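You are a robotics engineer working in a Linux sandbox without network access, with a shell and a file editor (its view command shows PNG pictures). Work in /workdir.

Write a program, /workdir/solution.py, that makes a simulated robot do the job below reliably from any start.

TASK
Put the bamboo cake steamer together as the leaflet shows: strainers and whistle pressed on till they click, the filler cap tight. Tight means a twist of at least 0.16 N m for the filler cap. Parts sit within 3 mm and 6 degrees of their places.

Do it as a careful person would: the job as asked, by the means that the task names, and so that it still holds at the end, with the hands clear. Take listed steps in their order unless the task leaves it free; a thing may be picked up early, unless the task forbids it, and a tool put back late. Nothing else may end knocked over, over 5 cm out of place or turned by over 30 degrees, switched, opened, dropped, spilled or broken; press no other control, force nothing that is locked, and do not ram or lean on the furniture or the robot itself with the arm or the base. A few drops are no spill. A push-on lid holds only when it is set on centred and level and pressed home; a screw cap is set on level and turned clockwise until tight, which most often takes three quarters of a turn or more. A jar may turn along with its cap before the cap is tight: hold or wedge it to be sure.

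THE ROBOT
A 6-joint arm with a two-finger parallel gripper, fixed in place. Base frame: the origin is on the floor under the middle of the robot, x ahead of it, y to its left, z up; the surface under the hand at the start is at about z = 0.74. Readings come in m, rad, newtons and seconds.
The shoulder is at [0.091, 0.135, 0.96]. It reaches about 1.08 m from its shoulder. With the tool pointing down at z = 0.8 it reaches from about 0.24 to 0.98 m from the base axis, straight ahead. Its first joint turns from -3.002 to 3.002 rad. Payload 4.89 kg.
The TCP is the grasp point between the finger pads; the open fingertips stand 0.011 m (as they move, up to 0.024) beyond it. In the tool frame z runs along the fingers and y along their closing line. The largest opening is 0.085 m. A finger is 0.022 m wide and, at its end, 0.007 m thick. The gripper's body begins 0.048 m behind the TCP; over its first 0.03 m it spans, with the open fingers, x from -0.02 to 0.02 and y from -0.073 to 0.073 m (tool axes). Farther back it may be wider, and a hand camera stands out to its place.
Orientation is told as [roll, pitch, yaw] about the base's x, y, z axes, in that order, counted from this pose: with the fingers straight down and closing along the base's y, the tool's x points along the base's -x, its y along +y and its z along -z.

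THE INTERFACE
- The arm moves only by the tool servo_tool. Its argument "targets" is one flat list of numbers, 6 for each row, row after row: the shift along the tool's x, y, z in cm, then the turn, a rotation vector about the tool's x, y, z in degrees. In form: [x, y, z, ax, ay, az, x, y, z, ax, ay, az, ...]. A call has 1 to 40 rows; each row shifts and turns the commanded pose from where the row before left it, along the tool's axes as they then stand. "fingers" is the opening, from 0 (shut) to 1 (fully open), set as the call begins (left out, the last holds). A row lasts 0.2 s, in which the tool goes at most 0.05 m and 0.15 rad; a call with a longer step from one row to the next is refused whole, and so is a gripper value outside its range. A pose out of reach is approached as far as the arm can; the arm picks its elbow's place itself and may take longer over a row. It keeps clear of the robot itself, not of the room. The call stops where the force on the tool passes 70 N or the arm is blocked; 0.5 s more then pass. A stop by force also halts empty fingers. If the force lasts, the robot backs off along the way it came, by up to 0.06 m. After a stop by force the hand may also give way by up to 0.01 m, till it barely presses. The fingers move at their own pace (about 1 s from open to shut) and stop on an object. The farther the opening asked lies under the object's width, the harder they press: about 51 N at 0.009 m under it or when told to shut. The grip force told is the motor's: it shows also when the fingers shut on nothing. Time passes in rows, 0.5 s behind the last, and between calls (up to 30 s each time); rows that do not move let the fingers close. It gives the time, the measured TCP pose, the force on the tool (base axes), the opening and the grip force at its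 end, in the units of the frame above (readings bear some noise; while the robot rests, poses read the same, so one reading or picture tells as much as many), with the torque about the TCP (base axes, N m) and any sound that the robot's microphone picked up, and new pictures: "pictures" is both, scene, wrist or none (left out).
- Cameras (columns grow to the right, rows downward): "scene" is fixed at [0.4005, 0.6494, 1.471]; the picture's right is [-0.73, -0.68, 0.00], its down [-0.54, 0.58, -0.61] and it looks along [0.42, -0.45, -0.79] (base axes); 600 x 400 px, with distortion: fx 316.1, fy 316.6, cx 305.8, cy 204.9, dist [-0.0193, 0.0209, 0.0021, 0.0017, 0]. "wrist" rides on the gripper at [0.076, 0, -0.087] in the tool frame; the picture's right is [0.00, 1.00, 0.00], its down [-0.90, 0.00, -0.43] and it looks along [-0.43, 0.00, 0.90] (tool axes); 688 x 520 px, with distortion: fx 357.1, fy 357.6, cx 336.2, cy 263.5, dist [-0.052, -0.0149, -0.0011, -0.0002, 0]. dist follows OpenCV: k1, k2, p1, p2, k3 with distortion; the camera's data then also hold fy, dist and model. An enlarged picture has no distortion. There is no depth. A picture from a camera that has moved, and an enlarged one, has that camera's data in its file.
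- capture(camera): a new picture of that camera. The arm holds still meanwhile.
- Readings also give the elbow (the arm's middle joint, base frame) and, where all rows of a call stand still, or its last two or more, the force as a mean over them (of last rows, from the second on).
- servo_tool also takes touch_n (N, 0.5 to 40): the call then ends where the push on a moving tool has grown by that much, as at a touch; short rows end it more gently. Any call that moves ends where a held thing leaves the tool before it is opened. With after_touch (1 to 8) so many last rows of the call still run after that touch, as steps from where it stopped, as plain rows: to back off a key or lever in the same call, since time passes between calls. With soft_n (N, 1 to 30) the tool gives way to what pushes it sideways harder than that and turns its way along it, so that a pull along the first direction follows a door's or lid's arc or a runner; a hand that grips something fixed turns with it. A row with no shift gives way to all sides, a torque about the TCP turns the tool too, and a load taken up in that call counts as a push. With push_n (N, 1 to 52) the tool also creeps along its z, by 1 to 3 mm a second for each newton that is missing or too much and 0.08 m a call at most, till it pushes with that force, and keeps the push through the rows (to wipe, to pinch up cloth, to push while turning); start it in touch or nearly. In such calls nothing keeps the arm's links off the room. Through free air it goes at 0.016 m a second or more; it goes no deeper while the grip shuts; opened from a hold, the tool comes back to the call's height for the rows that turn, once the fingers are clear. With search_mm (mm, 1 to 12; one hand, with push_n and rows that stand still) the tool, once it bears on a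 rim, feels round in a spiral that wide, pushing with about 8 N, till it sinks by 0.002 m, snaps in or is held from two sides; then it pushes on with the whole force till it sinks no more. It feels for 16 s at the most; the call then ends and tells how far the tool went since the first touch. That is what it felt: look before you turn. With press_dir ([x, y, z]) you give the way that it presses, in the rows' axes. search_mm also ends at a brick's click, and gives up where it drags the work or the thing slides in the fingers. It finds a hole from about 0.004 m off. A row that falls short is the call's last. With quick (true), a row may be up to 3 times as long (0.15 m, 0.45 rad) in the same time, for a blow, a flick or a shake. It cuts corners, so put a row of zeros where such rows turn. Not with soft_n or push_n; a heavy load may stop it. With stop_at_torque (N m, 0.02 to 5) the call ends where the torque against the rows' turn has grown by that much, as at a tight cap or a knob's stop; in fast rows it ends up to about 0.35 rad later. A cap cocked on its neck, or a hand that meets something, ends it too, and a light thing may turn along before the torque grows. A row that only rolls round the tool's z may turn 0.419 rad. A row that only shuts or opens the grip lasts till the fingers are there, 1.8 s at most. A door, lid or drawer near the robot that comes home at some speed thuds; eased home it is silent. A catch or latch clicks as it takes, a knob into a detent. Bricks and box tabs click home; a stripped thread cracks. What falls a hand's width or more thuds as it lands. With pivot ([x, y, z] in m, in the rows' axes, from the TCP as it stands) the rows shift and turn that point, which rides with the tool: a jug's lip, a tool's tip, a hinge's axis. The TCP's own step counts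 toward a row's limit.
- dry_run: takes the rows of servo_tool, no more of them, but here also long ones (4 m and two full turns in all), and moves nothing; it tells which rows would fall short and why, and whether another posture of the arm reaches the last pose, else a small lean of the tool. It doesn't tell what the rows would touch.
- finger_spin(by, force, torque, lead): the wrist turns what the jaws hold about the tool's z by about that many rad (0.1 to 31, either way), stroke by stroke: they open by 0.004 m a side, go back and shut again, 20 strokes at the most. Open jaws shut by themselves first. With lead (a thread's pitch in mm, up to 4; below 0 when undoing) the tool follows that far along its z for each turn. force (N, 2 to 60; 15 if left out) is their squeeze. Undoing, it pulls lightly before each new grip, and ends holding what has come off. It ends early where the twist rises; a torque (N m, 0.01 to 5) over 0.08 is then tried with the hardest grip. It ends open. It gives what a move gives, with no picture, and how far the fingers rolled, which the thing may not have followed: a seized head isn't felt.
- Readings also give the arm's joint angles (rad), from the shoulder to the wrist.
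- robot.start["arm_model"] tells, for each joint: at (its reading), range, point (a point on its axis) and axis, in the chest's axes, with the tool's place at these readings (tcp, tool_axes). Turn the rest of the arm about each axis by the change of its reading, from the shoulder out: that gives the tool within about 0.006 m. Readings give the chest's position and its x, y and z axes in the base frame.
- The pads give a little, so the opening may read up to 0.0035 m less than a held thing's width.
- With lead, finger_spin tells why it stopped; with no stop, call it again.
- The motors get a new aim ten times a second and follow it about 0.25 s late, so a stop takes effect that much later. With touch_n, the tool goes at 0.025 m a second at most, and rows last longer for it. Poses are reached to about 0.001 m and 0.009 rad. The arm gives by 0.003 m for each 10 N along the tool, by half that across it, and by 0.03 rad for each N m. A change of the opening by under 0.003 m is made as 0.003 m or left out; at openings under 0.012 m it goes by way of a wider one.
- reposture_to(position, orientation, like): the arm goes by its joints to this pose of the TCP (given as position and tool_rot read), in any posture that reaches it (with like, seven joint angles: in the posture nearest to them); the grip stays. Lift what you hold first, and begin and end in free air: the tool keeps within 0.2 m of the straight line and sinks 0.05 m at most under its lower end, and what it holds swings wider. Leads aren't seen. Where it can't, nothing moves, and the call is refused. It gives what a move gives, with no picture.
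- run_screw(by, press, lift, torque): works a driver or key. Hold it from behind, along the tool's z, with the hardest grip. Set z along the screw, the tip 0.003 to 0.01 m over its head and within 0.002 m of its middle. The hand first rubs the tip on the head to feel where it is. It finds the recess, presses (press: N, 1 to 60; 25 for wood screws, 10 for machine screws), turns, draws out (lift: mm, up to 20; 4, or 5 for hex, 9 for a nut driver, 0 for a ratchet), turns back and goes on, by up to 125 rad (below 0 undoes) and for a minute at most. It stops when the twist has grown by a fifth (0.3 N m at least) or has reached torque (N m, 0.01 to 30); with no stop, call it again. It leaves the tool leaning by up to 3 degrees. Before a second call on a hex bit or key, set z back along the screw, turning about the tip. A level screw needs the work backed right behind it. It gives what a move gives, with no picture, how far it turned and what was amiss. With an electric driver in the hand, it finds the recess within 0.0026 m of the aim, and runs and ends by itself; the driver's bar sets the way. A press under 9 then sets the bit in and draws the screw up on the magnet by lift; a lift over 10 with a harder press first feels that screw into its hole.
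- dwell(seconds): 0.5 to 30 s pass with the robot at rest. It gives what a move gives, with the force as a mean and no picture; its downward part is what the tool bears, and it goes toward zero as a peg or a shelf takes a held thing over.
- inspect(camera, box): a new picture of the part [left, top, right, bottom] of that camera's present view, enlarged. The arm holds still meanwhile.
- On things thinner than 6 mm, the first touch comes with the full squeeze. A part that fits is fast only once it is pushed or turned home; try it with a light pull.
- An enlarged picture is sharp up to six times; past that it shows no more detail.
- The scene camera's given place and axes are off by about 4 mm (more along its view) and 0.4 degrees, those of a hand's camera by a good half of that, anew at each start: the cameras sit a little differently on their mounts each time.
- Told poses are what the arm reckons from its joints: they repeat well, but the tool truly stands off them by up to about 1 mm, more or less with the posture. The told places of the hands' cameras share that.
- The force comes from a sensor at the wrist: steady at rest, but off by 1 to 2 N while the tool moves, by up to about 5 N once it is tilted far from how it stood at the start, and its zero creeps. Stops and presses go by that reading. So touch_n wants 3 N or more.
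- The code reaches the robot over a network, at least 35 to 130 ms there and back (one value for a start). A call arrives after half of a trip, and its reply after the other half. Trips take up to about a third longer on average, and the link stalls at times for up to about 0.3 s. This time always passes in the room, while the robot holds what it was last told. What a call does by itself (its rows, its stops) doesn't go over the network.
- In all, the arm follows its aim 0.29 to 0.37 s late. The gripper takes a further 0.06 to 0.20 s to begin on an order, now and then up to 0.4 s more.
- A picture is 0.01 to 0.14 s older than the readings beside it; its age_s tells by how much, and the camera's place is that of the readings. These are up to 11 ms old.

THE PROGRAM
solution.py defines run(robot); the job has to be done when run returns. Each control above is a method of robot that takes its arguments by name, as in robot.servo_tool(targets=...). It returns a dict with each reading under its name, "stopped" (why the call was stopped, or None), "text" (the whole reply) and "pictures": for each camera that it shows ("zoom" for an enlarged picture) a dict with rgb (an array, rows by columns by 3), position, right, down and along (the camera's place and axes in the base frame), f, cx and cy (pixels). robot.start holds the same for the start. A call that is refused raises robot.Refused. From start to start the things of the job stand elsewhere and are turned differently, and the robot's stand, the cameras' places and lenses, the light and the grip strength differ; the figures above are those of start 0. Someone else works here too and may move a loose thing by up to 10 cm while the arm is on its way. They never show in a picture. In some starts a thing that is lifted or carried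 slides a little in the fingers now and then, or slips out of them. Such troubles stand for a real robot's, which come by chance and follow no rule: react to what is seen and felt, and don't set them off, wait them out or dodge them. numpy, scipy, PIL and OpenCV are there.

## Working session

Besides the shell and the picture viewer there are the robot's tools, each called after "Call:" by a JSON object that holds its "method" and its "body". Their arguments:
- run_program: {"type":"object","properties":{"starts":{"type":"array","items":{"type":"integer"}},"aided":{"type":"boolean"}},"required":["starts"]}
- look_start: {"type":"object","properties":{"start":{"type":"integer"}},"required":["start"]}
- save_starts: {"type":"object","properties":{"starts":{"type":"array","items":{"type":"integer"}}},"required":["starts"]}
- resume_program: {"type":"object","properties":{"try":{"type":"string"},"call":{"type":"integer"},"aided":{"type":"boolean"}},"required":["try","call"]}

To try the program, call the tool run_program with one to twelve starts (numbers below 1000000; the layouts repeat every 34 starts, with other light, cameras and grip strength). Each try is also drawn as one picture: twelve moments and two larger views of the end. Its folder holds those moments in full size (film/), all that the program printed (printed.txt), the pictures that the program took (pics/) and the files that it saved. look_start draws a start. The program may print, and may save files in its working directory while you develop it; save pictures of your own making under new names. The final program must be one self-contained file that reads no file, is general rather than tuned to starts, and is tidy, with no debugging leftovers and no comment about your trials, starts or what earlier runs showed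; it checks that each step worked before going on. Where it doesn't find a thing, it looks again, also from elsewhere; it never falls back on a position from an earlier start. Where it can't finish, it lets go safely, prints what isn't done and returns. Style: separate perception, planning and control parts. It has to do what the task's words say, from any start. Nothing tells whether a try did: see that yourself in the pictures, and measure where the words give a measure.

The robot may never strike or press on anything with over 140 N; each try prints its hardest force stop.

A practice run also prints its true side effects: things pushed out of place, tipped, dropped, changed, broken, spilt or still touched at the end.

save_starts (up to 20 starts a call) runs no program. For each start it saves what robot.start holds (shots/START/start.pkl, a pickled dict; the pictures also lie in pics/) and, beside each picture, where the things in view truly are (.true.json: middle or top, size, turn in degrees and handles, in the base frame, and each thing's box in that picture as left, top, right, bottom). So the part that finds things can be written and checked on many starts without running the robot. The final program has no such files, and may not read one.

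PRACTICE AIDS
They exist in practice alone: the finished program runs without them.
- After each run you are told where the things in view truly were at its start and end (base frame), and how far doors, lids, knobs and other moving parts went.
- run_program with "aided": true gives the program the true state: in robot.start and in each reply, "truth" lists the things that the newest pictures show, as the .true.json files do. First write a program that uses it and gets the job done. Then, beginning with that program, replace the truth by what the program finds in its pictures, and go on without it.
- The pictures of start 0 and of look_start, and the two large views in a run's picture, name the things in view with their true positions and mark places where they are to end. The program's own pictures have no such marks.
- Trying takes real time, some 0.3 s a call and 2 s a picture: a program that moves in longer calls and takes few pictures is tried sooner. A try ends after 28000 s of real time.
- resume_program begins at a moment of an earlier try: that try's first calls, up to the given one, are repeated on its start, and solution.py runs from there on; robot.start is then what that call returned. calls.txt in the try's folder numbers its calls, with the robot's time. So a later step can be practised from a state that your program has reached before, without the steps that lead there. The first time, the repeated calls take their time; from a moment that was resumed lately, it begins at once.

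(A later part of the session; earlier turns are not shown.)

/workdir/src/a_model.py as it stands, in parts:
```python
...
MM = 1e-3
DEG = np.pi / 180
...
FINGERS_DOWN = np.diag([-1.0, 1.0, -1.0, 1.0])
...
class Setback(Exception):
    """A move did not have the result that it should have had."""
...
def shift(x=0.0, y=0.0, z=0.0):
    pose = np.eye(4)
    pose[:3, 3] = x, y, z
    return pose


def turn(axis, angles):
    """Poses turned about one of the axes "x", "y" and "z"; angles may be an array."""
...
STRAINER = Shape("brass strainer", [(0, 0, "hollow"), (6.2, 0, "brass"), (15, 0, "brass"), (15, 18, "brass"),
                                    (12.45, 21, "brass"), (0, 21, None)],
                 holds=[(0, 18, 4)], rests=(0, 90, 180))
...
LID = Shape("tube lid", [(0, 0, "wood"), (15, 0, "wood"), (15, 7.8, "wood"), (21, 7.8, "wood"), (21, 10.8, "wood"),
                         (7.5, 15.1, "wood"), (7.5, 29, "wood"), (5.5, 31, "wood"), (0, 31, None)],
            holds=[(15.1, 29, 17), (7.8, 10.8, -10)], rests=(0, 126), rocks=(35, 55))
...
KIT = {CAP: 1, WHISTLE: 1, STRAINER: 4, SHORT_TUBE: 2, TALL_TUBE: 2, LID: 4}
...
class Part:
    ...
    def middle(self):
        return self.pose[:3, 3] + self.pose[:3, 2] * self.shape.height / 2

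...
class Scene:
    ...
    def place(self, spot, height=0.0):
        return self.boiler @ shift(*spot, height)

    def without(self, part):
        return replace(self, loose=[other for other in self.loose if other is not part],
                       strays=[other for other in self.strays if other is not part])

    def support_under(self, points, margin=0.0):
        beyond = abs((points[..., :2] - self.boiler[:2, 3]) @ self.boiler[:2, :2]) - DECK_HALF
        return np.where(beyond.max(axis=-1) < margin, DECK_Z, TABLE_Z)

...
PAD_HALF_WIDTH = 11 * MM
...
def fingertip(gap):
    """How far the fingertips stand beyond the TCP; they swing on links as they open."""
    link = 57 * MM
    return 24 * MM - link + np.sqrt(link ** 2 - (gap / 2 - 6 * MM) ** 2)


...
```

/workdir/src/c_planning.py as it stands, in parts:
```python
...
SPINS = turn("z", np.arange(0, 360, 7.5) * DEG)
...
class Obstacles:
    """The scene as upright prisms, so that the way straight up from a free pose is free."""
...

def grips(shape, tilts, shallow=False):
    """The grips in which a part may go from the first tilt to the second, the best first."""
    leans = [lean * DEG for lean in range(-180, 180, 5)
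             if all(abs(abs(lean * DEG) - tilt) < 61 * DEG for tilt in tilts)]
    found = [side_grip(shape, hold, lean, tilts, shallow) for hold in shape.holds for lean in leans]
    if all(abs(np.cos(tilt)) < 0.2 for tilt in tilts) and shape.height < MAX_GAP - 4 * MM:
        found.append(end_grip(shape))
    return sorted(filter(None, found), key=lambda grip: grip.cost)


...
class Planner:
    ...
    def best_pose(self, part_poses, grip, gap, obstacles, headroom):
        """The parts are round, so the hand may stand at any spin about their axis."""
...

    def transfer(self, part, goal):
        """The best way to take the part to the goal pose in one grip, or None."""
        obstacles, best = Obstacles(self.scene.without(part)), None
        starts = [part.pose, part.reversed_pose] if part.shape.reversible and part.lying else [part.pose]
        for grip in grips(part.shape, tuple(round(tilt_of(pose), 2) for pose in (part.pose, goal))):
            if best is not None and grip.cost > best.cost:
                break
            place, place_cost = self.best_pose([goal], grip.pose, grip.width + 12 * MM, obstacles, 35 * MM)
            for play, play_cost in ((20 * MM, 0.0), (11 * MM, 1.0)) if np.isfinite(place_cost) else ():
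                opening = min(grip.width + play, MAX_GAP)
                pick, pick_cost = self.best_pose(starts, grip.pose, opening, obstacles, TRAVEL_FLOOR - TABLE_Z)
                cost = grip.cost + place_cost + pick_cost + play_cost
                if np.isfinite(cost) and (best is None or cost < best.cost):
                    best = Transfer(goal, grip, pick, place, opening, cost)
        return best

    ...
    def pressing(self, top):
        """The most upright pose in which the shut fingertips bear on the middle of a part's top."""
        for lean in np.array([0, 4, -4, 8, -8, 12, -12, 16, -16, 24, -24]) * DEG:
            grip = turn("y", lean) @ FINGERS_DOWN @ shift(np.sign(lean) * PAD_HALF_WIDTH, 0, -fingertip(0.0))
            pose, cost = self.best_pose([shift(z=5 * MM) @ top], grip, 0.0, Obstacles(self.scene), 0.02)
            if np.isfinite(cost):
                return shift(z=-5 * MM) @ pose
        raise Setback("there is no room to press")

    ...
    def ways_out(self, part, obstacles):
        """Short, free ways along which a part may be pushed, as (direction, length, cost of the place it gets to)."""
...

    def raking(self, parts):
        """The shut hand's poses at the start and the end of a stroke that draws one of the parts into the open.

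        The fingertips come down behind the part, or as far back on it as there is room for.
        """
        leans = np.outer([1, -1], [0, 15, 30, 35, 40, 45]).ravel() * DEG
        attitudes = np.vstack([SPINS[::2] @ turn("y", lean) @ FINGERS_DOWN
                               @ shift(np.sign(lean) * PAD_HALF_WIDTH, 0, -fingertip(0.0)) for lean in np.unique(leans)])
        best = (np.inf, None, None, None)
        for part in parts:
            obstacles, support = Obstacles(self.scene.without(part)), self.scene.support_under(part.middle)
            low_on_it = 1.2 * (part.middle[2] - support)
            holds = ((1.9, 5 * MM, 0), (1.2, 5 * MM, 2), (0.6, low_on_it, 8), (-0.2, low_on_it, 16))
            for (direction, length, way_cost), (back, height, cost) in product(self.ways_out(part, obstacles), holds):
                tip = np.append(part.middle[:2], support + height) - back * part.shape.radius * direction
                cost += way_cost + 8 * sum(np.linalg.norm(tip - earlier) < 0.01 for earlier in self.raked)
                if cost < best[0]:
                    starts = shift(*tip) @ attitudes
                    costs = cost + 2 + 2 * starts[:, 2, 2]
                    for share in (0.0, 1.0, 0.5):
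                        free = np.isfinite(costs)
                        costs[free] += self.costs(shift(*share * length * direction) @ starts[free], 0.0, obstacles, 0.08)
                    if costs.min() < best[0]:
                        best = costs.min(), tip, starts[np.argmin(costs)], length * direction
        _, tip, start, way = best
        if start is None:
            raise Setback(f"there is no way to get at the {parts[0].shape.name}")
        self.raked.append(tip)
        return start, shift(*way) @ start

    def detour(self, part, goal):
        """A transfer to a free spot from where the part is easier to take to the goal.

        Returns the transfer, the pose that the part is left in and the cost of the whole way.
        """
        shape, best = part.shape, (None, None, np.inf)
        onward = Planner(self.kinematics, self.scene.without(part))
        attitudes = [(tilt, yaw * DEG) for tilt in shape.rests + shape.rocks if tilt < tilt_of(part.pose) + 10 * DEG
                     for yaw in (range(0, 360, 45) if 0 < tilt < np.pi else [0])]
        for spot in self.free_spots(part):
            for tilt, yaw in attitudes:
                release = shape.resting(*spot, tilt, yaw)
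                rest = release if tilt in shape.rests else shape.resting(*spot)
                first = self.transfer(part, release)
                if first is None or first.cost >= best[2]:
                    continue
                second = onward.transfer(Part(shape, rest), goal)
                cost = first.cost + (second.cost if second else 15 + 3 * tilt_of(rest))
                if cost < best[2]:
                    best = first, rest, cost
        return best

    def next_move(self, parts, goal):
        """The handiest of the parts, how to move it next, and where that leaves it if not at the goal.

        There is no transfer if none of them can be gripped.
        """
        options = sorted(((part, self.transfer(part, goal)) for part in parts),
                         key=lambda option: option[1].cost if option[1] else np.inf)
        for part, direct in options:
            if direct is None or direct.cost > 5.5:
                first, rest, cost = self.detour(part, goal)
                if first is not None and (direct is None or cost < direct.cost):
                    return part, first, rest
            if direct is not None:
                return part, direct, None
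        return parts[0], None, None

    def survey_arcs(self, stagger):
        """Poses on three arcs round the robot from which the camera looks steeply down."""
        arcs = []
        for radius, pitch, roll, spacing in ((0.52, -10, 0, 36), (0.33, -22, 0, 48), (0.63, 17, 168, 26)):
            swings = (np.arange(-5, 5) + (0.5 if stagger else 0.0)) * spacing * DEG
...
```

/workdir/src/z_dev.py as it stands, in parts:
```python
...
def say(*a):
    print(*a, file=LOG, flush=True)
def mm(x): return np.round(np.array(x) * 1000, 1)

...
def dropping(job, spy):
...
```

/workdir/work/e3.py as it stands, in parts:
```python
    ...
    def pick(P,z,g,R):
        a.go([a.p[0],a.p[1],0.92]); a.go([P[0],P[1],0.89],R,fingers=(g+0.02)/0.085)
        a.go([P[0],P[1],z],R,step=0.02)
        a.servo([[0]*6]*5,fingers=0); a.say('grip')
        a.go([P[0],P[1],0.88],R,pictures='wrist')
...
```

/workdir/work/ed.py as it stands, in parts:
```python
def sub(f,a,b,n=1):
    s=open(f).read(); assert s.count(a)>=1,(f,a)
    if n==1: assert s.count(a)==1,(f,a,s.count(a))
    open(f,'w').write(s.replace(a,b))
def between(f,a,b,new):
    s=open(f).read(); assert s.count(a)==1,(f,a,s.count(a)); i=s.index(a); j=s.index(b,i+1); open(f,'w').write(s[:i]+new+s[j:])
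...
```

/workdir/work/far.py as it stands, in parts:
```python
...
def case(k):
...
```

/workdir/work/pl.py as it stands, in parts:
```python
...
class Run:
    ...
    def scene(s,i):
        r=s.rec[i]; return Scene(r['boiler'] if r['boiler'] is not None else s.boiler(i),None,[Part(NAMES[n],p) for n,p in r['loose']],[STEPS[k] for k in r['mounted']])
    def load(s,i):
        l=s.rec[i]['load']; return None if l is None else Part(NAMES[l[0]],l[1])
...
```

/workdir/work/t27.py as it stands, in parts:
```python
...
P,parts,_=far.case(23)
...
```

```bash
cd /workdir; cat src/a_model.py; cat src/z_dev.py; cat build.sh work/ed.py work/t28.py work/mc.py work/far.py
```

```text
"""Puts the bamboo cake steamer together in the order that its leaflet shows.

The file has five parts: a model of the kit and of the hand, perception (pictures to
poses), planning (poses to grips and routes), control (routes to servo calls) and the job.
Lengths are in metres and angles in radians; a pose is a 4 x 4 matrix in the base frame.
"""
from dataclasses import dataclass, field, replace
from functools import lru_cache
from itertools import product

import cv2
import numpy as np
from scipy.optimize import least_squares
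from scipy.spatial.transform import Rotation

# ======================================================================================
# Model
# ======================================================================================

MM = 1e-3
DEG = np.pi / 180
UP = np.array([0.0, 0.0, 1.0])
FINGERS_DOWN = np.diag([-1.0, 1.0, -1.0, 1.0])

TABLE_Z = 0.74
DECK_Z = TABLE_Z + 66 * MM
DECK_HALF = np.array([0.15, 0.08])
LEAFLET_LEAN = 24 * DEG  # it stands leaning back by at least this much


class Setback(Exception):
    """A move did not have the result that it should have had."""


class Lost(Setback):
    """A part is nowhere to be seen."""


def shift(x=0.0, y=0.0, z=0.0):
    pose = np.eye(4)
    pose[:3, 3] = x, y, z
    return pose


def turn(axis, angles):
    """Poses turned about one of the axes "x", "y" and "z"; angles may be an array."""
    i, j = {"x": (1, 2), "y": (2, 0), "z": (0, 1)}[axis]
    poses = np.tile(np.eye(4), np.shape(angles) + (1, 1))
    poses[..., i, i] = poses[..., j, j] = np.cos(angles)
    poses[..., j, i] = np.sin(angles)
    poses[..., i, j] = -np.sin(angles)
    return poses


def transform(poses, points):
    return points @ np.swapaxes(poses[..., :3, :3], -1, -2) + poses[..., None, :3, 3]


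def dot(a, b):
    return np.sum(a * b, axis=-1)


def distance(pose_a, pose_b):
    return np.linalg.norm(pose_a[:3, 3] - pose_b[:3, 3])


def angle_between(pose_a, pose_b):
    return Rotation.from_matrix(pose_a[:3, :3].T @ pose_b[:3, :3]).magnitude()


def tilt_of(pose):
    return np.arccos(np.clip(pose[2, 2], -1.0, 1.0))


class Shape:
    """A solid of revolution about z, with its origin in the middle of its foot.

    The outline runs from the foot to the top as (radius, height, material), in mm; each
    material covers the surface from its point to the next. Each of `holds` is a stretch of
    the axis that the pads may bear on and the lowest they may then reach: (from, to, floor).
    `rests` are the tilts, in degrees, at which the solid comes to rest; let go at one of the
    tilts in `rocks`, it rocks back onto its foot.
    """

    def __init__(self, name, outline, holds=(), rests=(0,), rocks=(), reversible=False):
        self.name, self.reversible = name, reversible
        self.radii = np.array([point[0] for point in outline]) * MM
        self.heights = np.array([point[1] for point in outline]) * MM
        self.materials = [point[2] for point in outline[:-1]]
        self.radius, self.height = self.radii.max(), self.heights.max()
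        self.holds = [tuple(np.array(hold) * MM) for hold in holds]
        self.rests, self.rocks = [tilt * DEG for tilt in rests], [tilt * DEG for tilt in rocks]

    def width(self, hold):
        return 2 * np.interp((hold[0] + hold[1]) / 2, self.heights, self.radii)

    def foot_height(self, tilt):
        """Height of the origin over a support on which the solid bears at this tilt."""
        return np.max(self.radii * abs(np.sin(tilt)) - self.heights * np.cos(tilt))

    def resting(self, x, y, support, tilt=0.0, yaw=0.0):
        """The pose with the middle of the axis over (x, y) and the top tilted towards yaw."""
        lift = self.foot_height(tilt) + self.height / 2 * np.cos(tilt)
        return (shift(x, y, support + lift) @ turn("z", yaw) @ turn("y", tilt)
                @ shift(z=-self.height / 2))

    def rings(self, count):
        """Points round each corner of the outline, shaped (corners, count, 3)."""
        angles = np.linspace(0, 2 * np.pi, count, endpoint=False)
        return np.stack([np.outer(self.radii, np.cos(angles)), np.outer(self.radii, np.sin(angles)),
                         np.outer(self.heights, np.ones(count))], axis=-1)


def bamboo_tube(name, height, band, colour):
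    outline = [(0, 0, "hollow"), (16, 0, "bamboo"), (21, 0, "bamboo"), (21, band[0], colour),
               (21, band[1], "bamboo"), (21, height, "bamboo"), (16, height, "hollow"), (0, height, None)]
    return Shape(name, outline, holds=[(height - 35, height, height - 38)], rests=(0, 90), reversible=True)


NOZZLE = Shape("nozzle", [(0, 0, "steel"), (6, 0, "steel"), (6, 10.4, "steel"), (4.5, 12, "steel"),
                          (2.85, 12, "hollow"), (0, 12, None)])
NECK = Shape("filler neck", [(0, 0, "brass"), (12.7, 0, "brass"), (12.7, 12, "brass"),
                             (10.3, 12, "hollow"), (0, 12, None)])
CAP = Shape("filler cap", [(0, 0, "hollow"), (13, 0, "red"), (17, 0, "red"), (17, 16.6, "red"), (14.9, 19, "red"),
                           (0, 19, None)],
            holds=[(0, 16.6, 3)], rests=(0, 90, 180))
WHISTLE = Shape("steam whistle", [(0, 0, "hollow"), (6.2, 0, "copper"), (12, 0, "copper"), (12, 14.5, "copper"),
                                  (7.75, 19, "copper"), (7.75, 45, "copper"), (6.5, 46, "copper"), (0, 46, None)],
                holds=[(19, 45, 20), (0, 14.5, 3)], rests=(0, 97))
STRAINER = Shape("brass strainer", [(0, 0, "hollow"), (6.2, 0, "brass"), (15, 0, "brass"), (15, 18, "brass"),
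                                    (12.45, 21, "brass"), (0, 21, None)],
                 holds=[(0, 18, 4)], rests=(0, 90, 180))
SHORT_TUBE = bamboo_tube("short bamboo tube", 56, (18, 38), "green")
TALL_TUBE = bamboo_tube("tall bamboo tube", 80, (28, 52), "red")
LID = Shape("tube lid", [(0, 0, "wood"), (15, 0, "wood"), (15, 7.8, "wood"), (21, 7.8, "wood"), (21, 10.8, "wood"),
                         (7.5, 15.1, "wood"), (7.5, 29, "wood"), (5.5, 31, "wood"), (0, 31, None)],
            holds=[(15.1, 29, 17), (7.8, 10.8, -10)], rests=(0, 126), rocks=(35, 55))
STRAY = Shape("unknown thing", [(0, 0, "wood"), (18, 0, "wood"), (18, 28, "wood"), (0, 28, None)])
KIT = {CAP: 1, WHISTLE: 1, STRAINER: 4, SHORT_TUBE: 2, TALL_TUBE: 2, LID: 4}

# Places on the boiler's deck; its x runs along the row of nozzles, the label is on its -y side.
NECK_SPOT = (-0.07, 0.045)
WHISTLE_SPOT = (0.07, 0.045)
ROW_SPOTS = [(x, -0.035) for x in (-0.105, -0.035, 0.035, 0.105)]
ROW_TUBES = [SHORT_TUBE, SHORT_TUBE, TALL_TUBE, TALL_TUBE]


@dataclass(frozen=True)
class Step:
    """A part of the kit and its place. Heights are those of its foot over the deck."""
    shape: Shape
    spot: tuple
    host: Shape          # what it goes onto
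    entered: float       # once it has slid on, before it is screwed or pressed home
    home: float = 0.0

    def __str__(self):
        place = f" {ROW_SPOTS.index(self.spot) + 1}" if self.spot in ROW_SPOTS else ""
        return self.shape.name + place


STEPS = ([Step(CAP, NECK_SPOT, NECK, 6 * MM), Step(WHISTLE, WHISTLE_SPOT, NOZZLE, 1.5 * MM)]
         + [Step(STRAINER, spot, NOZZLE, 1.5 * MM) for spot in ROW_SPOTS]
         + [Step(tube, spot, STRAINER, 0.0) for spot, tube in zip(ROW_SPOTS, ROW_TUBES)]
         + [Step(LID, spot, tube, tube.height - 7.8 * MM, tube.height - 7.8 * MM)
            for spot, tube in zip(ROW_SPOTS, ROW_TUBES)])


@dataclass(eq=False)
class Part:
    shape: Shape
    pose: np.ndarray

    @property
    def middle(self):
        return self.pose[:3, 3] + self.pose[:3, 2] * self.shape.height / 2

    @property
    def lying(self):
        return abs(self.pose[2, 2]) < 0.9

    @property
    def reversed_pose(self):
        """The pose with the two ends exchanged."""
        return self.pose @ shift(z=self.shape.height) @ turn("x", np.pi)


class FloorPlan:
    """Maps of the table: how far each place is from the furniture, and from any edge.

    `leaflet` is the foot of the leaflet from end to end, with its back on the left, or None.
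    A plan is `sure` if it was made with all parts found, so that none passes for furniture.
    """

    CELL = 4 * MM
    XS = np.arange(-0.1, 1.4, CELL)
    YS = np.arange(-1.2, 1.2, CELL)

    def __init__(self, table, furniture, leaflet, sure):
        self.furniture, self.leaflet, self.sure = furniture, leaflet, sure
        self._to_furniture = self._distances(~furniture)
        self._to_edge = self._distances(table)

    def _distances(self, free):
        return cv2.distanceTransform(free.astype(np.uint8), cv2.DIST_L2, 5) * self.CELL

    def _look_up(self, grid, points):
        rows = np.clip(np.rint((points[..., 0] - self.XS[0]) / self.CELL), 0, len(self.XS) - 1)
        columns = np.clip(np.rint((points[..., 1] - self.YS[0]) / self.CELL), 0, len(self.YS) - 1)
        return grid[rows.astype(int), columns.astype(int)]

    def to_furniture(self, points):
        if self.leaflet is not None:
            start, span = self.leaflet[0], self.leaflet[1] - self.leaflet[0]
            before = abs((points - start) @ span / (span @ span) - 0.5) < 0.5
            setback = before * (points[..., 2] - TABLE_Z) * np.tan(LEAFLET_LEAN)
            points = points - setback[..., None] * np.cross(UP, span) / np.linalg.norm(span)
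        return self._look_up(self._to_furniture, points)

    def to_edge(self, points):
        return self._look_up(self._to_edge, points)

    @classmethod
    def cells(cls, z):
        x, y = np.meshgrid(cls.XS, cls.YS, indexing="ij")
        return np.stack([x, y, np.full_like(x, z)], axis=-1)


@dataclass
class Scene:
    """What is known about the table.

    The boiler's pose is that of the middle of its deck. `strays` stand for things that lie
    about but could not be made out.
    """
    boiler: np.ndarray = None
    floor_plan: FloorPlan = None
    loose: list = field(default_factory=list)
    mounted: list = field(default_factory=list)
    strays: list = field(default_factory=list)

    def place(self, spot, height=0.0):
        return self.boiler @ shift(*spot, height)

    def without(self, part):
        return replace(self, loose=[other for other in self.loose if other is not part],
                       strays=[other for other in self.strays if other is not part])

    def support_under(self, points, margin=0.0):
        beyond = abs((points[..., :2] - self.boiler[:2, 3]) @ self.boiler[:2, :2]) - DECK_HALF
        return np.where(beyond.max(axis=-1) < margin, DECK_Z, TABLE_Z)

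    def spare(self, shape):
        """How many more parts of this shape are known than the kit has."""
        return sum(thing.shape is shape for thing in self.loose + self.mounted) - KIT[shape]

    def missing(self):
        return [shape for shape in KIT if self.spare(shape) < 0]

    def fixtures(self):
        """The nozzles, the neck and the parts that are on them."""
        parts = [Part(NECK, self.place(NECK_SPOT))]
        parts += [Part(NOZZLE, self.place(spot)) for spot in [WHISTLE_SPOT] + ROW_SPOTS]
        return parts + [Part(step.shape, self.place(step.spot, step.home)) for step in self.mounted]


MAX_GAP = 0.085
PAD_HALF_WIDTH = 11 * MM
PAD_LENGTH = 37.5 * MM
CAMERA_PLACE = np.array([0.076, 0.0, -0.087])


def fingertip(gap):
    """How far the fingertips stand beyond the TCP; they swing on links as they open."""
    link = 57 * MM
    return 24 * MM - link + np.sqrt(link ** 2 - (gap / 2 - 6 * MM) ** 2)


def hand_balls(gap):
    """Balls (x, y, z, radius) in the tool frame that cover the hand at this opening."""
    half, tip = gap / 2 / MM, fingertip(gap) / MM
    finger = [(0, 0), (7, 0), (14, 6), (0, 12), (14, 16), (0, 24), (15, 28)]
    balls = [(x, half + out, tip - back, 0) for x in (-11, 0, 11) for out, back in finger]
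    balls += [(0, half + 19, tip - 46, 15), (0, (half + 77) / 2, (tip - 121) / 2, 16),
              (0, 58, -75, 17), (0, 25, -72, 22)]
    balls += [(x, 16, z, 4) for x in (66, 83, 101) for z in (-84, -119)]
    balls += [(-56, 16, z, 4) for z in (-84, -124)]
    balls += [(x, -y, z, radius) for x, y, z, radius in balls]
    balls += [(0, 0, -70, 22), (50, 0, -120, 15), (0, 0, -115, 40), (0, 0, -155, 40), (0, 0, -195, 43)]
    return np.array(balls) * MM



# ---------------------------------------------------------------- development only
import pickle, time, traceback, sys
np.set_printoptions(precision=4, suppress=True, linewidth=200)
NAMES = {s.name: s for s in KIT}
LOG = open('log.txt', 'w')
def say(*a):
    print(*a, file=LOG, flush=True)
def mm(x): return np.round(np.array(x) * 1000, 1)

class Spy:
    def __init__(s, robot):
        s.robot = robot; s.start = robot.start; s.Refused = robot.Refused; s.n = 0; s.rec = []; s.truth = robot.start.get('truth'); s.job = None; s.known = {}
    def __getattr__(s, name):
        def call(**k):
            r = getattr(s.robot, name)(**k); s.n += 1
            f = sys._getframe(1); stack = []
            while f and f.f_code.co_name != 'run':
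                stack.append(f.f_code.co_name); f = f.f_back
            where = '<'.join(x for x in stack if x not in ('follow', 'picture', 'look', 'wrapped', 'mount', 'assemble', '<listcomp>'))
            if name == 'servo_tool':
                opts = {a: (round(b, 3) if isinstance(b, float) else b) for a, b in k.items() if a not in ('targets', 'press_dir')}
                say(s.n, 't%.0f' % r['t'], where, len(k['targets']) // 6, opts or '', 'p', np.array(r['position']), 'F', np.round(r['contact_force'], 1), 'M', np.round(r['moment'], 2), 'gap', r['finger_gap'],
                    ('STOP ' + r['stopped'][:200]) if r['stopped'] else '', ('HEARD %s' % r['heard']) if 'heard' in r else '', 'OUT OF REACH ' + r['text'][:300].replace('\n', ' ') if 'out of reach' in r['text'] else '')
            if r.get('pictures'):
                if r.get('truth') is not None: s.truth = r['truth']
                j = s.job
                s.rec.append(dict(n=s.n, where=where, truth=r.get('truth'), tool=j.arm.pose, gap=j.arm.gap, cams=list(r['pictures']), boiler=j.scene.boiler, mounted=[STEPS.index(m) for m in j.scene.mounted],
                                  load=None if j.load is None else (j.load.shape.name, j.load.pose), loose=[(p.shape.name, p.pose) for p in j.scene.loose], err=j.mount_error))
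                say(s.n, 'PIC', len(s.rec) - 1, where)
            return r
        return call

def instrument(spy):
    G = globals()
    def wrap(name, after, owner=None):
        f = getattr(owner, name) if owner else G[name]
        def wrapped(*a, **k):
            r = f(*a, **k); after(r, *a); return r
        if owner: setattr(owner, name, wrapped)
        else: G[name] = wrapped
    def versus(p, truth=None):
        c = [t for t in (truth or spy.truth or []) if t['name'] in NAMES]
        text = '%s %s t%d' % (p.shape.name, np.round(p.middle[:2], 3), round(tilt_of(p.pose) / DEG))
        if not c: return text
        t = min(c, key=lambda t: np.linalg.norm(p.middle - t['centre'])); d = np.linalg.norm(p.middle - t['centre'])
        wrong = t['name'] != p.shape.name or d > 0.008 or abs(t['tilt'] - tilt_of(p.pose) / DEG) > 15
        return text + ' e%.1f' % (d * 1000) + (' WRONG(%s t%s)' % (t['name'], t['tilt']) if wrong else '')
    def scene_read(r, views, scene):
        truth = [t for rec in spy.rec[-len(views):] for t in rec['truth'] or []]
        say('   SCENE', len(views), 'missing', [s.name for s in scene.missing()], 'boiler', np.round(scene.boiler[:2, 3], 4), 'leaflet' if scene.floor_plan.leaflet is not None else 'NOLEAFLET', 'strays', [np.round(p.middle, 3) for p in scene.strays], '|', '; '.join(versus(p, truth) for p in scene.loose))
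    wrap('read_scene', scene_read)
    wrap('calibrate', lambda r, *a: say('   CALIB', mm(r[:3, 3]), np.round(Rotation.from_matrix(r[:3, :3]).as_rotvec() / DEG, 2)))
    wrap('refresh', lambda r, *a: say('   SEEN', '; '.join(versus(p) for p in r)))
    def held(r, view, load):
        p, m = r
        say('   HELD', versus(Part(p.shape, view.tool @ p.pose)), 'match %.2f' % m, *(('SLID', mm(p.middle - load.middle), round(angle_between(p.pose, load.pose) / DEG, 1)) if p is not load else ()))
    wrap('fit_held', held)
    wrap('in_place', lambda r, v, sc, st: say('   INPLACE', st, r))
    def boiler(r, job, view):
        for t in spy.truth or []:
            if t['name'] == 'putu boiler': say('   BOILER err', mm(job.scene.boiler[:2, 3] - t['centre'][:2]))
    wrap('locate_boiler', boiler, Job)
    def mounted(r, job, step):
        c = [t for t in spy.truth or [] if t['name'] == step.shape.name]
        goal = Part(step.shape, job.scene.place(step.spot, step.home)).middle
        t = min(c, key=lambda t: np.linalg.norm(goal - t['centre'])) if c else None
        say('===== DONE', step, *((mm(t['centre'] - goal), 'tilt', t['tilt']) if t else ()))
    wrap('mount', mounted, Job)
    def shout(*a):
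        import builtins
        builtins.print(*a); say('!!!!!', *a)
        e = sys.exc_info()[1]
        if e is not None and not isinstance(e, Setback): builtins.print('CRASH', traceback.format_exc()[-700:]); say(traceback.format_exc())
    G['print'] = lambda *a, **k: (__import__('builtins').print(*a, **k) if k else shout(*a))

def dropping(job, spy):
    import random
    rnd = random.Random(int(abs(spy.start['position'][0]) * 1e4 + spy.start['pictures']['wrist']['rgb'].sum()))
    todo = [rnd.choice([s for s in STEPS if s.shape is shape]) for shape in (CAP, STRAINER, STRAINER, SHORT_TUBE, TALL_TUBE, LID, LID)] + ([STEPS[1]] if rnd.random() < 0.4 else [])
    follow = job.arm.follow
    def wrapped(poses, opening=None, rest=0, **k):
        f = sys._getframe(1); names = [f.f_code.co_name, f.f_back.f_code.co_name, f.f_back.f_back.f_code.co_name]
        step = next((s for s in STEPS if s not in job.done), None)
        if names == ['travel', 'look_at', 'slide_on'] and step in todo and len(poses) > 8:
            todo.remove(step); cut = rnd.randrange(4, len(poses) - 1)
            follow(poses[:cut])
            aim = job.arm.aim
            job.arm.slide(shift(z=0.01) @ aim @ turn('y', rnd.uniform(-0.3, 0.3)) @ turn('x', rnd.uniform(-0.15, 0.15)))
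            say('!!!!! DROP', step, job.arm.pose[:3, 3], 'over deck' if job.scene.support_under(job.arm.pose[:3, 3]) == DECK_Z else '')
            job.arm.set_fingers(job.width + 12 * MM); job.arm.set_fingers(0.0); job.arm.slide(aim)
            return 'dropped'
        return follow(poses, opening, rest, **k)
    job.arm.follow = wrapped

def scatter(job, spy):
    """lays parts out in odd attitudes before the job"""
    import random
    rnd = random.Random(int(abs(spy.start['position'][0]) * 1e4 + spy.start['pictures']['wrist']['rgb'].sum()))
    job.survey()
    wanted = [(CAP, rnd.choice([(90, 180), (90, 180), (90,)])), (STRAINER, (90, 180)), (STRAINER, (90,)), (LID, (55, 105)), (rnd.choice([SHORT_TUBE, TALL_TUBE]), (90,))]
    for shape, tilts in wanted:
        try:
            part = rnd.choice([p for p in job.scene.loose if p.shape is shape and tilt_of(p.pose) < 0.1])
            for tilt in tilts[-1:] if shape is LID else tilts:
                for _ in range(40):
                    spot = rnd.choice(job.planner.free_spots(part, 12))
                    rest = shape.resting(*spot + (5 * MM * UP if shape is LID else 0), tilt * DEG, rnd.uniform(0, 6.28))
                    if (tr := job.planner.transfer(part, rest)) and tr.cost < 12: break
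                if not tr: raise Setback('no way')
                part, tr = job.approach(part, tr); tr = tr or job.planner.transfer(part, rest)
                job.pick_up(part, tr); job.put_down(rest, tr.place); part = job.scene.loose[-1]
            say('!!!!! LAID', shape.name, tilts, part.middle)
        except Exception as e:
            say('!!!!! NOT LAID', shape.name, repr(e)); job.free_the_hand(); job.survey()
    job.survey()

def run(robot):
    spy = Spy(robot); t0 = time.time()
    instrument(spy)
    job = spy.job = Job(spy)
    if MODE == 'drop': dropping(job, spy)
    try:
        if MODE == 'scatter': scatter(job, spy)
        job.run()
    except Exception:
        print(traceback.format_exc()[-900:])
    finally:
        pickle.dump(spy.rec, open('rec.pkl', 'wb'))
        print('calls %d pics %d real %.0f cpu %.0f' % (spy.n, len(spy.rec), time.time() - t0, time.process_time()))
#!/bin/bash
# build.sh final | dev | survey | ...
cd /workdir
cat src/a_model.py src/b_perception.py src/c_planning.py src/d_control.py src/e_job.py > solution.py
if [ "$1" != final ]; then echo "MODE = '$1'" >> solution.py; cat src/z_dev.py >> solution.py; fi
python3 -c "import solution" && wc -l solution.py; rm -f log.txt
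def sub(f,a,b,n=1):
    s=open(f).read(); assert s.count(a)>=1,(f,a)
    if n==1: assert s.count(a)==1,(f,a,s.count(a))
    open(f,'w').write(s.replace(a,b))
def between(f,a,b,new):
    s=open(f).read(); assert s.count(a)==1,(f,a,s.count(a)); i=s.index(a); j=s.index(b,i+1); open(f,'w').write(s[:i]+new+s[j:])
A,B,C,D,J,Z=['/workdir/src/%s.py'%n for n in ('a_model','b_perception','c_planning','d_control','e_job','z_dev')]
from mc import *
import far,collections
def test(P,part,shallow,step=5):
    ob=Obstacles(P.scene.without(part)); t=round(tilt_of(part.pose),2)
    G=grips(part.shape,(t,t),shallow) if step==5 else [g for h in part.shape.holds for l in np.arange(-60,61,step) if (g:=side_grip(part.shape,h,l*DEG,(t,t),shallow))]
    return any(np.isfinite(P.best_pose([part.pose],g.pose,min(g.width+11*MM,MAX_GAP),ob,TRAVEL_FLOOR-TABLE_Z)[1]) for g in G)
for s in (STRAINER,CAP,LID,SHORT_TUBE):
    a,b=(side_grip(s,s.holds[0],40*DEG,(0.,0.),x) for x in (False,True)); print(s.name,a.pose[:3,3],b.pose[:3,3],round(a.cost,1),round(b.cost,1))
P,parts,_=far.case(23); print('193',test(P,parts[0],False,2.5),test(P,parts[0],True),test(P,parts[0],True,2.5))
n=collections.Counter(); left=[]
for c in pickle.load(open('bad.pkl','rb')):
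    P,part,goal=setup(c); sp=np.linalg.norm(part.middle[:2]-P.kinematics.base[:2]); near=sp<1.062
    r=test(P,part,False,2.5),test(P,part,True),test(P,part,True,2.5)
    n[near,'all']+=1
    for k,x in zip(('fine','shallow','both'),r): n[near,k]+=x
    if near and not r[2]: left.append('%d %s %.3f'%(c[0],part.shape.name[:10],sp))
print(sorted(n.items())); print(left)
from pl import *
from multiprocessing import Pool
cv2.setNumThreads(1)
ALL=pickle.load(open('/workdir/work/all.pkl','rb'))
_c={}
def layout(k):
    if k not in _c:
        b,loose,furn,table,leaf=ALL[k]; _c[k]=b,loose,FloorPlan(table,furn,leaf,True),Kinematics(lib.start(k))
    b,loose,f,K=_c[k]
    return Planner(K,Scene(b,f,[Part(NAMES[n],p) for n,p in loose]))
def displaced(k,per=12):
    """for each step: the part that would be taken, moved by up to 10 cm"""
    rnd=np.random.default_rng(k); P=layout(k); sc=P.scene; out=[]
    for n,step in enumerate(STEPS):
        goal=sc.place(step.spot,step.home)
        part=min([p for p in sc.loose if p.shape is step.shape],key=lambda p:np.linalg.norm(p.middle[:2]-P.kinematics.base[:2]))
        sc.loose.remove(part); ob=Obstacles(sc); got=0
        for _ in range(100):
            if got==per: break
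            a=rnd.uniform(0,6.283); r=rnd.uniform(0.04,0.10); q=Part(part.shape,shift(r*np.cos(a),r*np.sin(a))@part.pose)
            m=np.append(q.middle[:2],TABLE_Z)
            if ob.gaps(m[None,None],np.zeros(1)).min()<0.035 or sc.floor_plan.to_edge(m)<0.04: continue
            got+=1; out.append((k,n,q.pose,[(p.shape.name,p.pose) for p in sc.loose]))
        sc.mounted.append(step)
    return out
def setup(c):
    k,n,pose,loose=c; P=layout(k); sc=P.scene; part=Part(STEPS[n].shape,pose)
    sc.loose=[Part(NAMES[a],b) for a,b in loose]+[part]; sc.mounted=STEPS[:n]
    return P,part,sc.place(STEPS[n].spot,STEPS[n].home)
def grippable(c):
    P,part,goal=setup(c); ob=Obstacles(P.scene.without(part)); t=round(tilt_of(part.pose),2)
    return any(np.isfinite(P.best_pose([part.pose],g.pose,min(g.width+11*MM,MAX_GAP),ob,TRAVEL_FLOOR-TABLE_Z)[1]) for g in grips(part.shape,(t,t)))
def job(k):
    C=displaced(k); return [(c,grippable(c)) for c in C]
if __name__=='__main__':
    res=sum(map(job,range(34)),[])
    bad=[c for c,g in res if not g]; pickle.dump(bad,open('bad.pkl','wb')); print(len(res),len(bad))
    for c in bad:
        P,part,goal=setup(c); print(c[0],STEPS[c[1]],'span %.3f furn %.3f'%(np.linalg.norm(part.middle[:2]-P.kinematics.base[:2]),P.scene.floor_plan.to_furniture(part.middle)),end=' | ')
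from pl import *
D=pickle.load(open('/workdir/work/far.pkl','rb'))
def case(k):
    b,loose,furn,table,leaf=D[k]
    sc=Scene(b,FloorPlan(table,furn,leaf,True),[Part(NAMES[n],p) for n,p in loose])
    if k==23:
        sc.loose=[Part(LID,LID.resting(0.83,0.683,TABLE_Z))]; sc.mounted=STEPS[:13]; parts=sc.loose; step=STEPS[13]
    else:
        sc.loose=[p for p in sc.loose if p.shape not in (CAP,WHISTLE,STRAINER)]; sc.mounted=STEPS[:4]; step=STEPS[4]
        parts=[Part(STRAINER,STRAINER.resting(1.132,-0.039,TABLE_Z)),Part(STRAINER,STRAINER.resting(1.121,-0.195,TABLE_Z,np.pi))]; sc.loose+=parts
    return Planner(Kinematics(lib.start(k)),sc),parts,step
```

```bash
cd /workdir/work; cat > e41.py <<'EOF'
from ed import *
sub(C,'''    def transfer(self, part, goal):
''','''    def transfer(self, part, goal, shallow=False):
''')
sub(C,'''for pose in (part.pose, goal))):
            if best''','''for pose in (part.pose, goal)), shallow):
            if best''')
sub(C,'def detour(self, part, goal):','def detour(self, part, goal, shallow=False):')
sub(C,'first = self.transfer(part, release)','first = self.transfer(part, release, shallow)')
sub(C,'''                return part, direct, None
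        return parts[0], None, None
''','''                return part, direct, None
        for part in parts:
            first, rest, _ = self.detour(part, goal, shallow=True)
            if first is not None:
                return part, first, rest
        return parts[0], None, None
''')
sub(C,'''def grips(shape, tilts, shallow=False):''','''def on_fingertips(lean):
    """The pose of the shut hand in which the lowest edge of its fingertips is at the origin."""
    return turn("y", lean) @ FINGERS_DOWN @ shift(np.sign(lean) * PAD_HALF_WIDTH, 0, -fingertip(0.0))


def grips(shape, tilts, shallow=False):''')
sub(C,'''            grip = turn("y", lean) @ FINGERS_DOWN @ shift(np.sign(lean) * PAD_HALF_WIDTH, 0, -fingertip(0.0))
            pose, cost = self.best_pose([shift(z=5 * MM) @ top], grip, 0.0, Obstacles(self.scene), 0.02)
''','''            pose, cost = self.best_pose([shift(z=5 * MM) @ top], on_fingertips(lean), 0.0, Obstacles(self.scene), 0.02)
''')
between(C,'    def raking(self, parts):','    def detour(','''    def footholds(self, part, obstacles):
        """Where the fingertips may come down to rake a part, as (place, stroke, cost).

        That is behind the part, or else as far back on it as there is room for.
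        """
        support = self.scene.support_under(part.middle)
        low_on_it = 1.2 * (part.middle[2] - support)
        holds = ((1.9, 5 * MM, 0), (1.2, 5 * MM, 2), (0.6, low_on_it, 8), (-0.2, low_on_it, 16))
        for (direction, length, way_cost), (back, height, cost) in product(self.ways_out(part, obstacles), holds):
            tip = np.append(part.middle[:2], support + height) - back * part.shape.radius * direction
            repeats = sum(np.linalg.norm(tip - earlier) < 0.01 for earlier in self.raked)
            yield tip, length * direction, cost + way_cost + 8 * repeats

    def raking(self, parts):
        """The shut hand's poses at the start and the end of a stroke that draws one of the parts into the open."""
        leans = np.array([0, 15, -15, 30, -30, 35, -35, 40, -40, 45, -45]) * DEG
        attitudes = np.vstack([SPINS[::2] @ on_fingertips(lean) for lean in leans])
        best = (np.inf, None, None, None)
        for part in parts:
            obstacles = Obstacles(self.scene.without(part))
            for tip, way, cost in sorted(self.footholds(part, obstacles), key=lambda foothold: foothold[2]):
                if cost >= best[0]:
                    break
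                starts = shift(*tip) @ attitudes
                costs = cost + 2 + 2 * starts[:, 2, 2]
                for share in (0.0, 1.0, 0.5):
                    free = np.isfinite(costs)
                    costs[free] += self.costs(shift(*share * way) @ starts[free], 0.0, obstacles, 0.08)
                if costs.min() < best[0]:
                    best = costs.min(), tip, starts[np.argmin(costs)], way
        _, tip, start, way = best
        if start is None:
            raise Setback(f"there is no way to get at the {parts[0].shape.name}")
        self.raked.append(tip)
        return start, shift(*way) @ start

''')
EOF
python3 e41.py; cd ..; awk 'length>120{print FILENAME": "FNR}' src/[a-e]_*.py; ./build.sh dev; cat work/pl.py; cat work/t27.py
```

```text
2141 solution.py
# offline access to recorded runs
import sys,time,glob,json,pickle,os
sys.path.insert(0,'/workdir/work')
import lib
exec(''.join(open('/workdir/src/%s.py'%n).read() for n in ('a_model','b_perception','c_planning')))
np.set_printoptions(precision=4,suppress=True,linewidth=170)
NAMES={s.name:s for s in KIT}
class Run:
    def __init__(s,d):
        s.d='/workdir/runs/'+d; s.rec=pickle.load(open(s.d+'/rec.pkl','rb'))
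        s.files=sorted(f for f in glob.glob(s.d+'/pics/*.png') if not os.path.basename(f).startswith('000'))
        s.files.sort(key=lambda f:int(os.path.basename(f).split('_')[0]))
        assert len(s.files)==len(s.rec),(len(s.files),len(s.rec))
        s.err=np.eye(4)
        s.err=np.load(s.d+'/err.npy') if os.path.exists(s.d+'/err.npy') else s.rec[-1]['err']
    def view(s,i,err=None):
        r=s.rec[i]; return View(lib.load(s.files[i]),r['tool'],r['gap'],s.err if err is None else err,s.load(i))
    def idx(s,key): return [i for i,r in enumerate(s.rec) if key in r['where']]
    def boiler(s,i):
        for j in list(range(i,-1,-1))+list(range(i,len(s.rec))):
            for t in s.rec[j]['truth'] or []:
                if t['name']=='putu boiler': return shift(t['centre'][0],t['centre'][1],DECK_Z)@turn('z',t['yaw']*DEG)
    def parts(s,i): return [Part(NAMES[t['name']],true_pose(t)) for t in s.rec[i]['truth'] if t['name'] in NAMES]
    def scene(s,i):
        r=s.rec[i]; return Scene(r['boiler'] if r['boiler'] is not None else s.boiler(i),None,[Part(NAMES[n],p) for n,p in r['loose']],[STEPS[k] for k in r['mounted']])
    def load(s,i):
        l=s.rec[i]['load']; return None if l is None else Part(NAMES[l[0]],l[1])
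def true_pose(t):
    s=NAMES[t['name']]
    return shift(*t['centre'])@turn('z',t['yaw']*DEG)@turn('y',t['tilt']*DEG)@shift(z=-s.height/2)
def draw(view,edges=None,k=1):
    im=np.clip(view.rgb[:,:,::-1],0,255).astype(np.uint8).copy()
    if k>1: im=cv2.resize(im,None,fx=k,fy=k,interpolation=cv2.INTER_CUBIC)
    cs,_=cv2.findContours(view.clear,cv2.RETR_LIST,cv2.CHAIN_APPROX_NONE); cv2.drawContours(im,[c*k for c in cs],-1,(255,0,255),1)
    if edges is not None:
        for p,w in zip((view.project(edges.points)+.5)*k-.5,edges.weights): cv2.circle(im,(int(round(p[0])),int(round(p[1]))),0 if k<3 else 1,(255,60,0) if w<1 else (0,255,255),-1)
    return im
def sheet(ims,cols,out='/workdir/work/a.png'):
    h=max(i.shape[0] for i in ims); w=max(i.shape[1] for i in ims)
    ims=[cv2.copyMakeBorder(i,0,h-i.shape[0],0,w-i.shape[1],0) for i in ims]
    while len(ims)%cols: ims.append(np.zeros_like(ims[0]))
    cv2.imwrite(out,np.vstack([np.hstack(ims[i:i+cols]) for i in range(0,len(ims),cols)]))

def overlay(v,parts,col=(0,255,255),im=None):
    im=draw(v) if im is None else im
    for p in parts: cv2.drawContours(im,cv2.findContours(np.uint8(v.mask([p])),cv2.RETR_LIST,cv2.CHAIN_APPROX_NONE)[0],-1,col,1)
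    return im

CAM=shift(0.076,0,-0.087); CAM[:3,:3]=np.column_stack([[0,1,0],[-0.902,0,-0.432],[-0.432,0,0.902]])
class Raw:
    """a run without rec.pkl"""
    def __init__(s,d):
        s.d='/workdir/runs/'+d
        s.files=sorted((f for f in glob.glob(s.d+'/pics/*.png') if not os.path.basename(f).startswith('000')),key=lambda f:int(os.path.basename(f).split('_')[0]))
        s.err=np.eye(4)
        st=lib.start(0); p=st['pictures']['wrist']
        T=shift(*st['position']); T[:3,:3]=Rotation.from_euler('xyz',st['tool_rot']).as_matrix()@FINGERS_DOWN[:3,:3]
        s.cam=np.linalg.inv(T)@s.told(p)
    def told(s,p):
        T=shift(*p['position']); T[:3,:3]=Rotation.from_matrix(np.column_stack([p['right'],p['down'],p['along']])).as_matrix(); return T
    def tool(s,i): return s.told(lib.load(s.files[i]))@np.linalg.inv(s.cam)
    def view(s,i,gap=0.085): return View(lib.load(s.files[i]),s.tool(i),gap,s.err)
    def list(s):
        for i,f in enumerate(s.files): print(i,os.path.basename(f)[:-10],np.round(s.tool(i)[:3,3],3),end=' | ' if i%4<3 else '\n')
from mc import *
import far
def show(tag,P,parts):
    t=time.time(); part=parts[0]; span=lambda m:np.linalg.norm(m[:2]-P.kinematics.base[:2])
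    try:
        a,b=P.raking(parts); tip=P.raked[-1]; way=(b-a)[:3,3]; ob=Obstacles(P.scene.without(part))
        end=Part(part.shape,shift(*way*(1-0.01/np.linalg.norm(way)))@part.pose)
        print(tag,part.shape.name[:14],'span %.3f->%.3f'%(span(part.middle),span(end.middle)),'back %.1f'%(-(tip-part.middle)[:2]@way[:2]/np.linalg.norm(way)/part.shape.radius),'len %.2f'%np.linalg.norm(way),'lean %.0f'%(np.arccos(-a[2,2])/DEG),'handy' if P.can_grip(end,ob) else 'NOT','%.1fs'%(time.time()-t))
    except Setback as e: print(tag,part.shape.name[:14],'span %.3f'%span(part.middle),'NO WAY')
P,parts,_=far.case(23)
for _ in range(3): show('193',P,parts)
for c in pickle.load(open('bad.pkl','rb')):
    P,part,goal=setup(c)
    if np.linalg.norm(part.middle[:2]-P.kinematics.base[:2])<1.062: show(c[0],P,[part])
```

```bash
cd /workdir/work; export OMP_NUM_THREADS=1 OPENBLAS_NUM_THREADS=1; cat > t29.py <<'EOF'
from mc import *
import far
for k in (23,24):
    P,parts,step=far.case(k); t=time.time()
    part,tr,rest=P.next_move(parts,P.scene.place(step.spot,step.home))
    print(k,None if tr is None else (tr.pick[:3,3],round(tr.cost,1),np.arccos(-tr.pick[2,2])/DEG,tr.grip.width,rest[:3,3]),'%.1fs'%(time.time()-t))
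    if tr is None:
        t=time.time()
        try: print(P.raking(parts)[0][:3,3])
        except Setback as e: print(e)
        print('%.1fs'%(time.time()-t))
EOF
timeout 500 python3 t29.py
```

```text
23 (array([0.8229, 0.6759, 0.7836]), np.float64(4.3), np.float64(29.99999999999999), np.float64(0.015), array([0.52, 0.02, 0.74])) 1.1s
24 None 2.6s
there is no way to get at the brass strainer
0.7s
```

Call:
{"method": "run_program", "body": {"starts": [193], "aided": true}}

```text
start 193: the simulator could not run this start; take another
```

```bash
cd /workdir/work; cat > e42.py <<'EOF'
from ed import *
sub(Z,'''def run(robot):
''','''def shallow_first(job):
    """the farthest part of each kind first goes to a free spot in a shallow grip"""
    todo = dict.fromkeys(KIT, 1); todo[LID] = todo[STRAINER] = 2
    usual, put = job.planner.next_move, job.put_down
    def next_move(parts, goal):
        if todo[parts[0].shape]:
            part = max(parts, key=lambda p: np.linalg.norm(p.middle[:2] - job.kinematics.base[:2]))
            first, rest, _ = job.planner.detour(part, goal, shallow=True)
            if first:
                say('!!!!! SHALLOW', part.shape.name, 'span %.3f' % np.linalg.norm(part.middle[:2] - job.kinematics.base[:2]), 'lean %.0f' % (np.arccos(-first.pick[2, 2]) / DEG), mm(first.grip.pose[:3, 3]))
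                return part, first, rest
        return usual(parts, goal)
    def put_down(rest, place):
        todo[job.load.shape] = max(todo[job.load.shape] - 1, 0); put(rest, place)
    job.planner.next_move, job.put_down = next_move, put_down

def run(robot):
''')
sub(Z,"    if MODE == 'drop': dropping(job, spy)\n","    if MODE == 'drop': dropping(job, spy)\n    if MODE == 'shallow': shallow_first(job)\n")
EOF
python3 e42.py; cd ..; ./build.sh shallow; ls runs; ls runs/021 2>/dev/null; cat work/sm.py
```

```text
2158 solution.py
003_start7
004_start7
005_start7
006_start7
007_start7
008_start7
009_start11
010_start10
010_start32
010_start7
010_start8
011_start0
011_start1
011_start12
011_start13
011_start14
011_start15
011_start2
011_start3
011_start4
011_start5
011_start6
011_start9
012_start16
012_start17
012_start18
012_start19
012_start20
012_start21
012_start22
012_start23
012_start24
012_start25
013_start0
014_start26
014_start27
014_start28
014_start29
014_start30
014_start31
014_start32
014_start33
015_start34
015_start35
015_start36
015_start37
015_start38
015_start39
015_start40
015_start41
015_start42
015_start43
016_start112
016_start113
016_start114
016_start115
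016_start116
016_start117
016_start118
016_start119
017_start138
017_start146
017_start147
017_start148
017_start149
017_start150
017_start151
017_start152
017_start153
017_start154
018_start155
018_start156
018_start157
018_start158
018_start159
018_start160
019_start161
019_start162
019_start163
019_start164
019_start165
019_start166
020_start189
020_start190
020_start191
020_start192
020_start193
020_start194
020_start195
020_start196
020_start197
020_start198
020_start199
020_start200
import sys,re,glob,numpy as np
for d in sorted(sum((glob.glob('/workdir/runs/%s*'%a) for a in sys.argv[1:]),[]),key=lambda d:(d.split('/')[-1][:3],int(d.split('start')[-1]))):
    L=open(d+'/log.txt').read().split('\n'); name=d.split('/')[-1]
    f=lambda key,pat:[float(x) for l in L if l.lstrip().startswith(key) for x in re.findall(pat,l)]
    e=f('SEEN',r' e([\d.]+)') or [0]
    t=[x for l in L for x in re.findall(r'^\d+ t(\d+)',l)]
    print(name,'t',t[-1],'done',sum('DONE' in l for l in L),'err %.1f/%.1f'%(np.median(e),np.percentile(e,90)),'searches',sum('search_mm' in l for l in L),'NOLEAFLET' if any('NOLEAF' in l for l in L) else '')
    for n,l in enumerate(L):
        if l.startswith('!!!!!') and not re.search('put together|calls \\d',l) and not ('slipped' in l and any('DROP' in x for x in L[n-6:n])): print('   ',n+1,l[6:150])
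        elif 'SCENE' in l and "missing []" not in l: print('   ',n+1,l[:l.index('boiler')].strip(),l[l.find('strays'):l.index('|')].replace('array',''))
        elif 'SLID' in l: print('   ',n+1,l.strip()[:170])
        if 'WRONG' in l and 'HELD' not in l: print('   ',n+1,l.split()[0],[x.split('|')[-1].strip() for x in l.split(';') if 'WRONG' in x][:3])
        if 'HEARD' in l and not re.search('snap|click',l) and not any('DROP' in x for x in L[n-4:n]): print('   ',n+1,l.split()[2],l[l.index('HEARD'):][:60])
```

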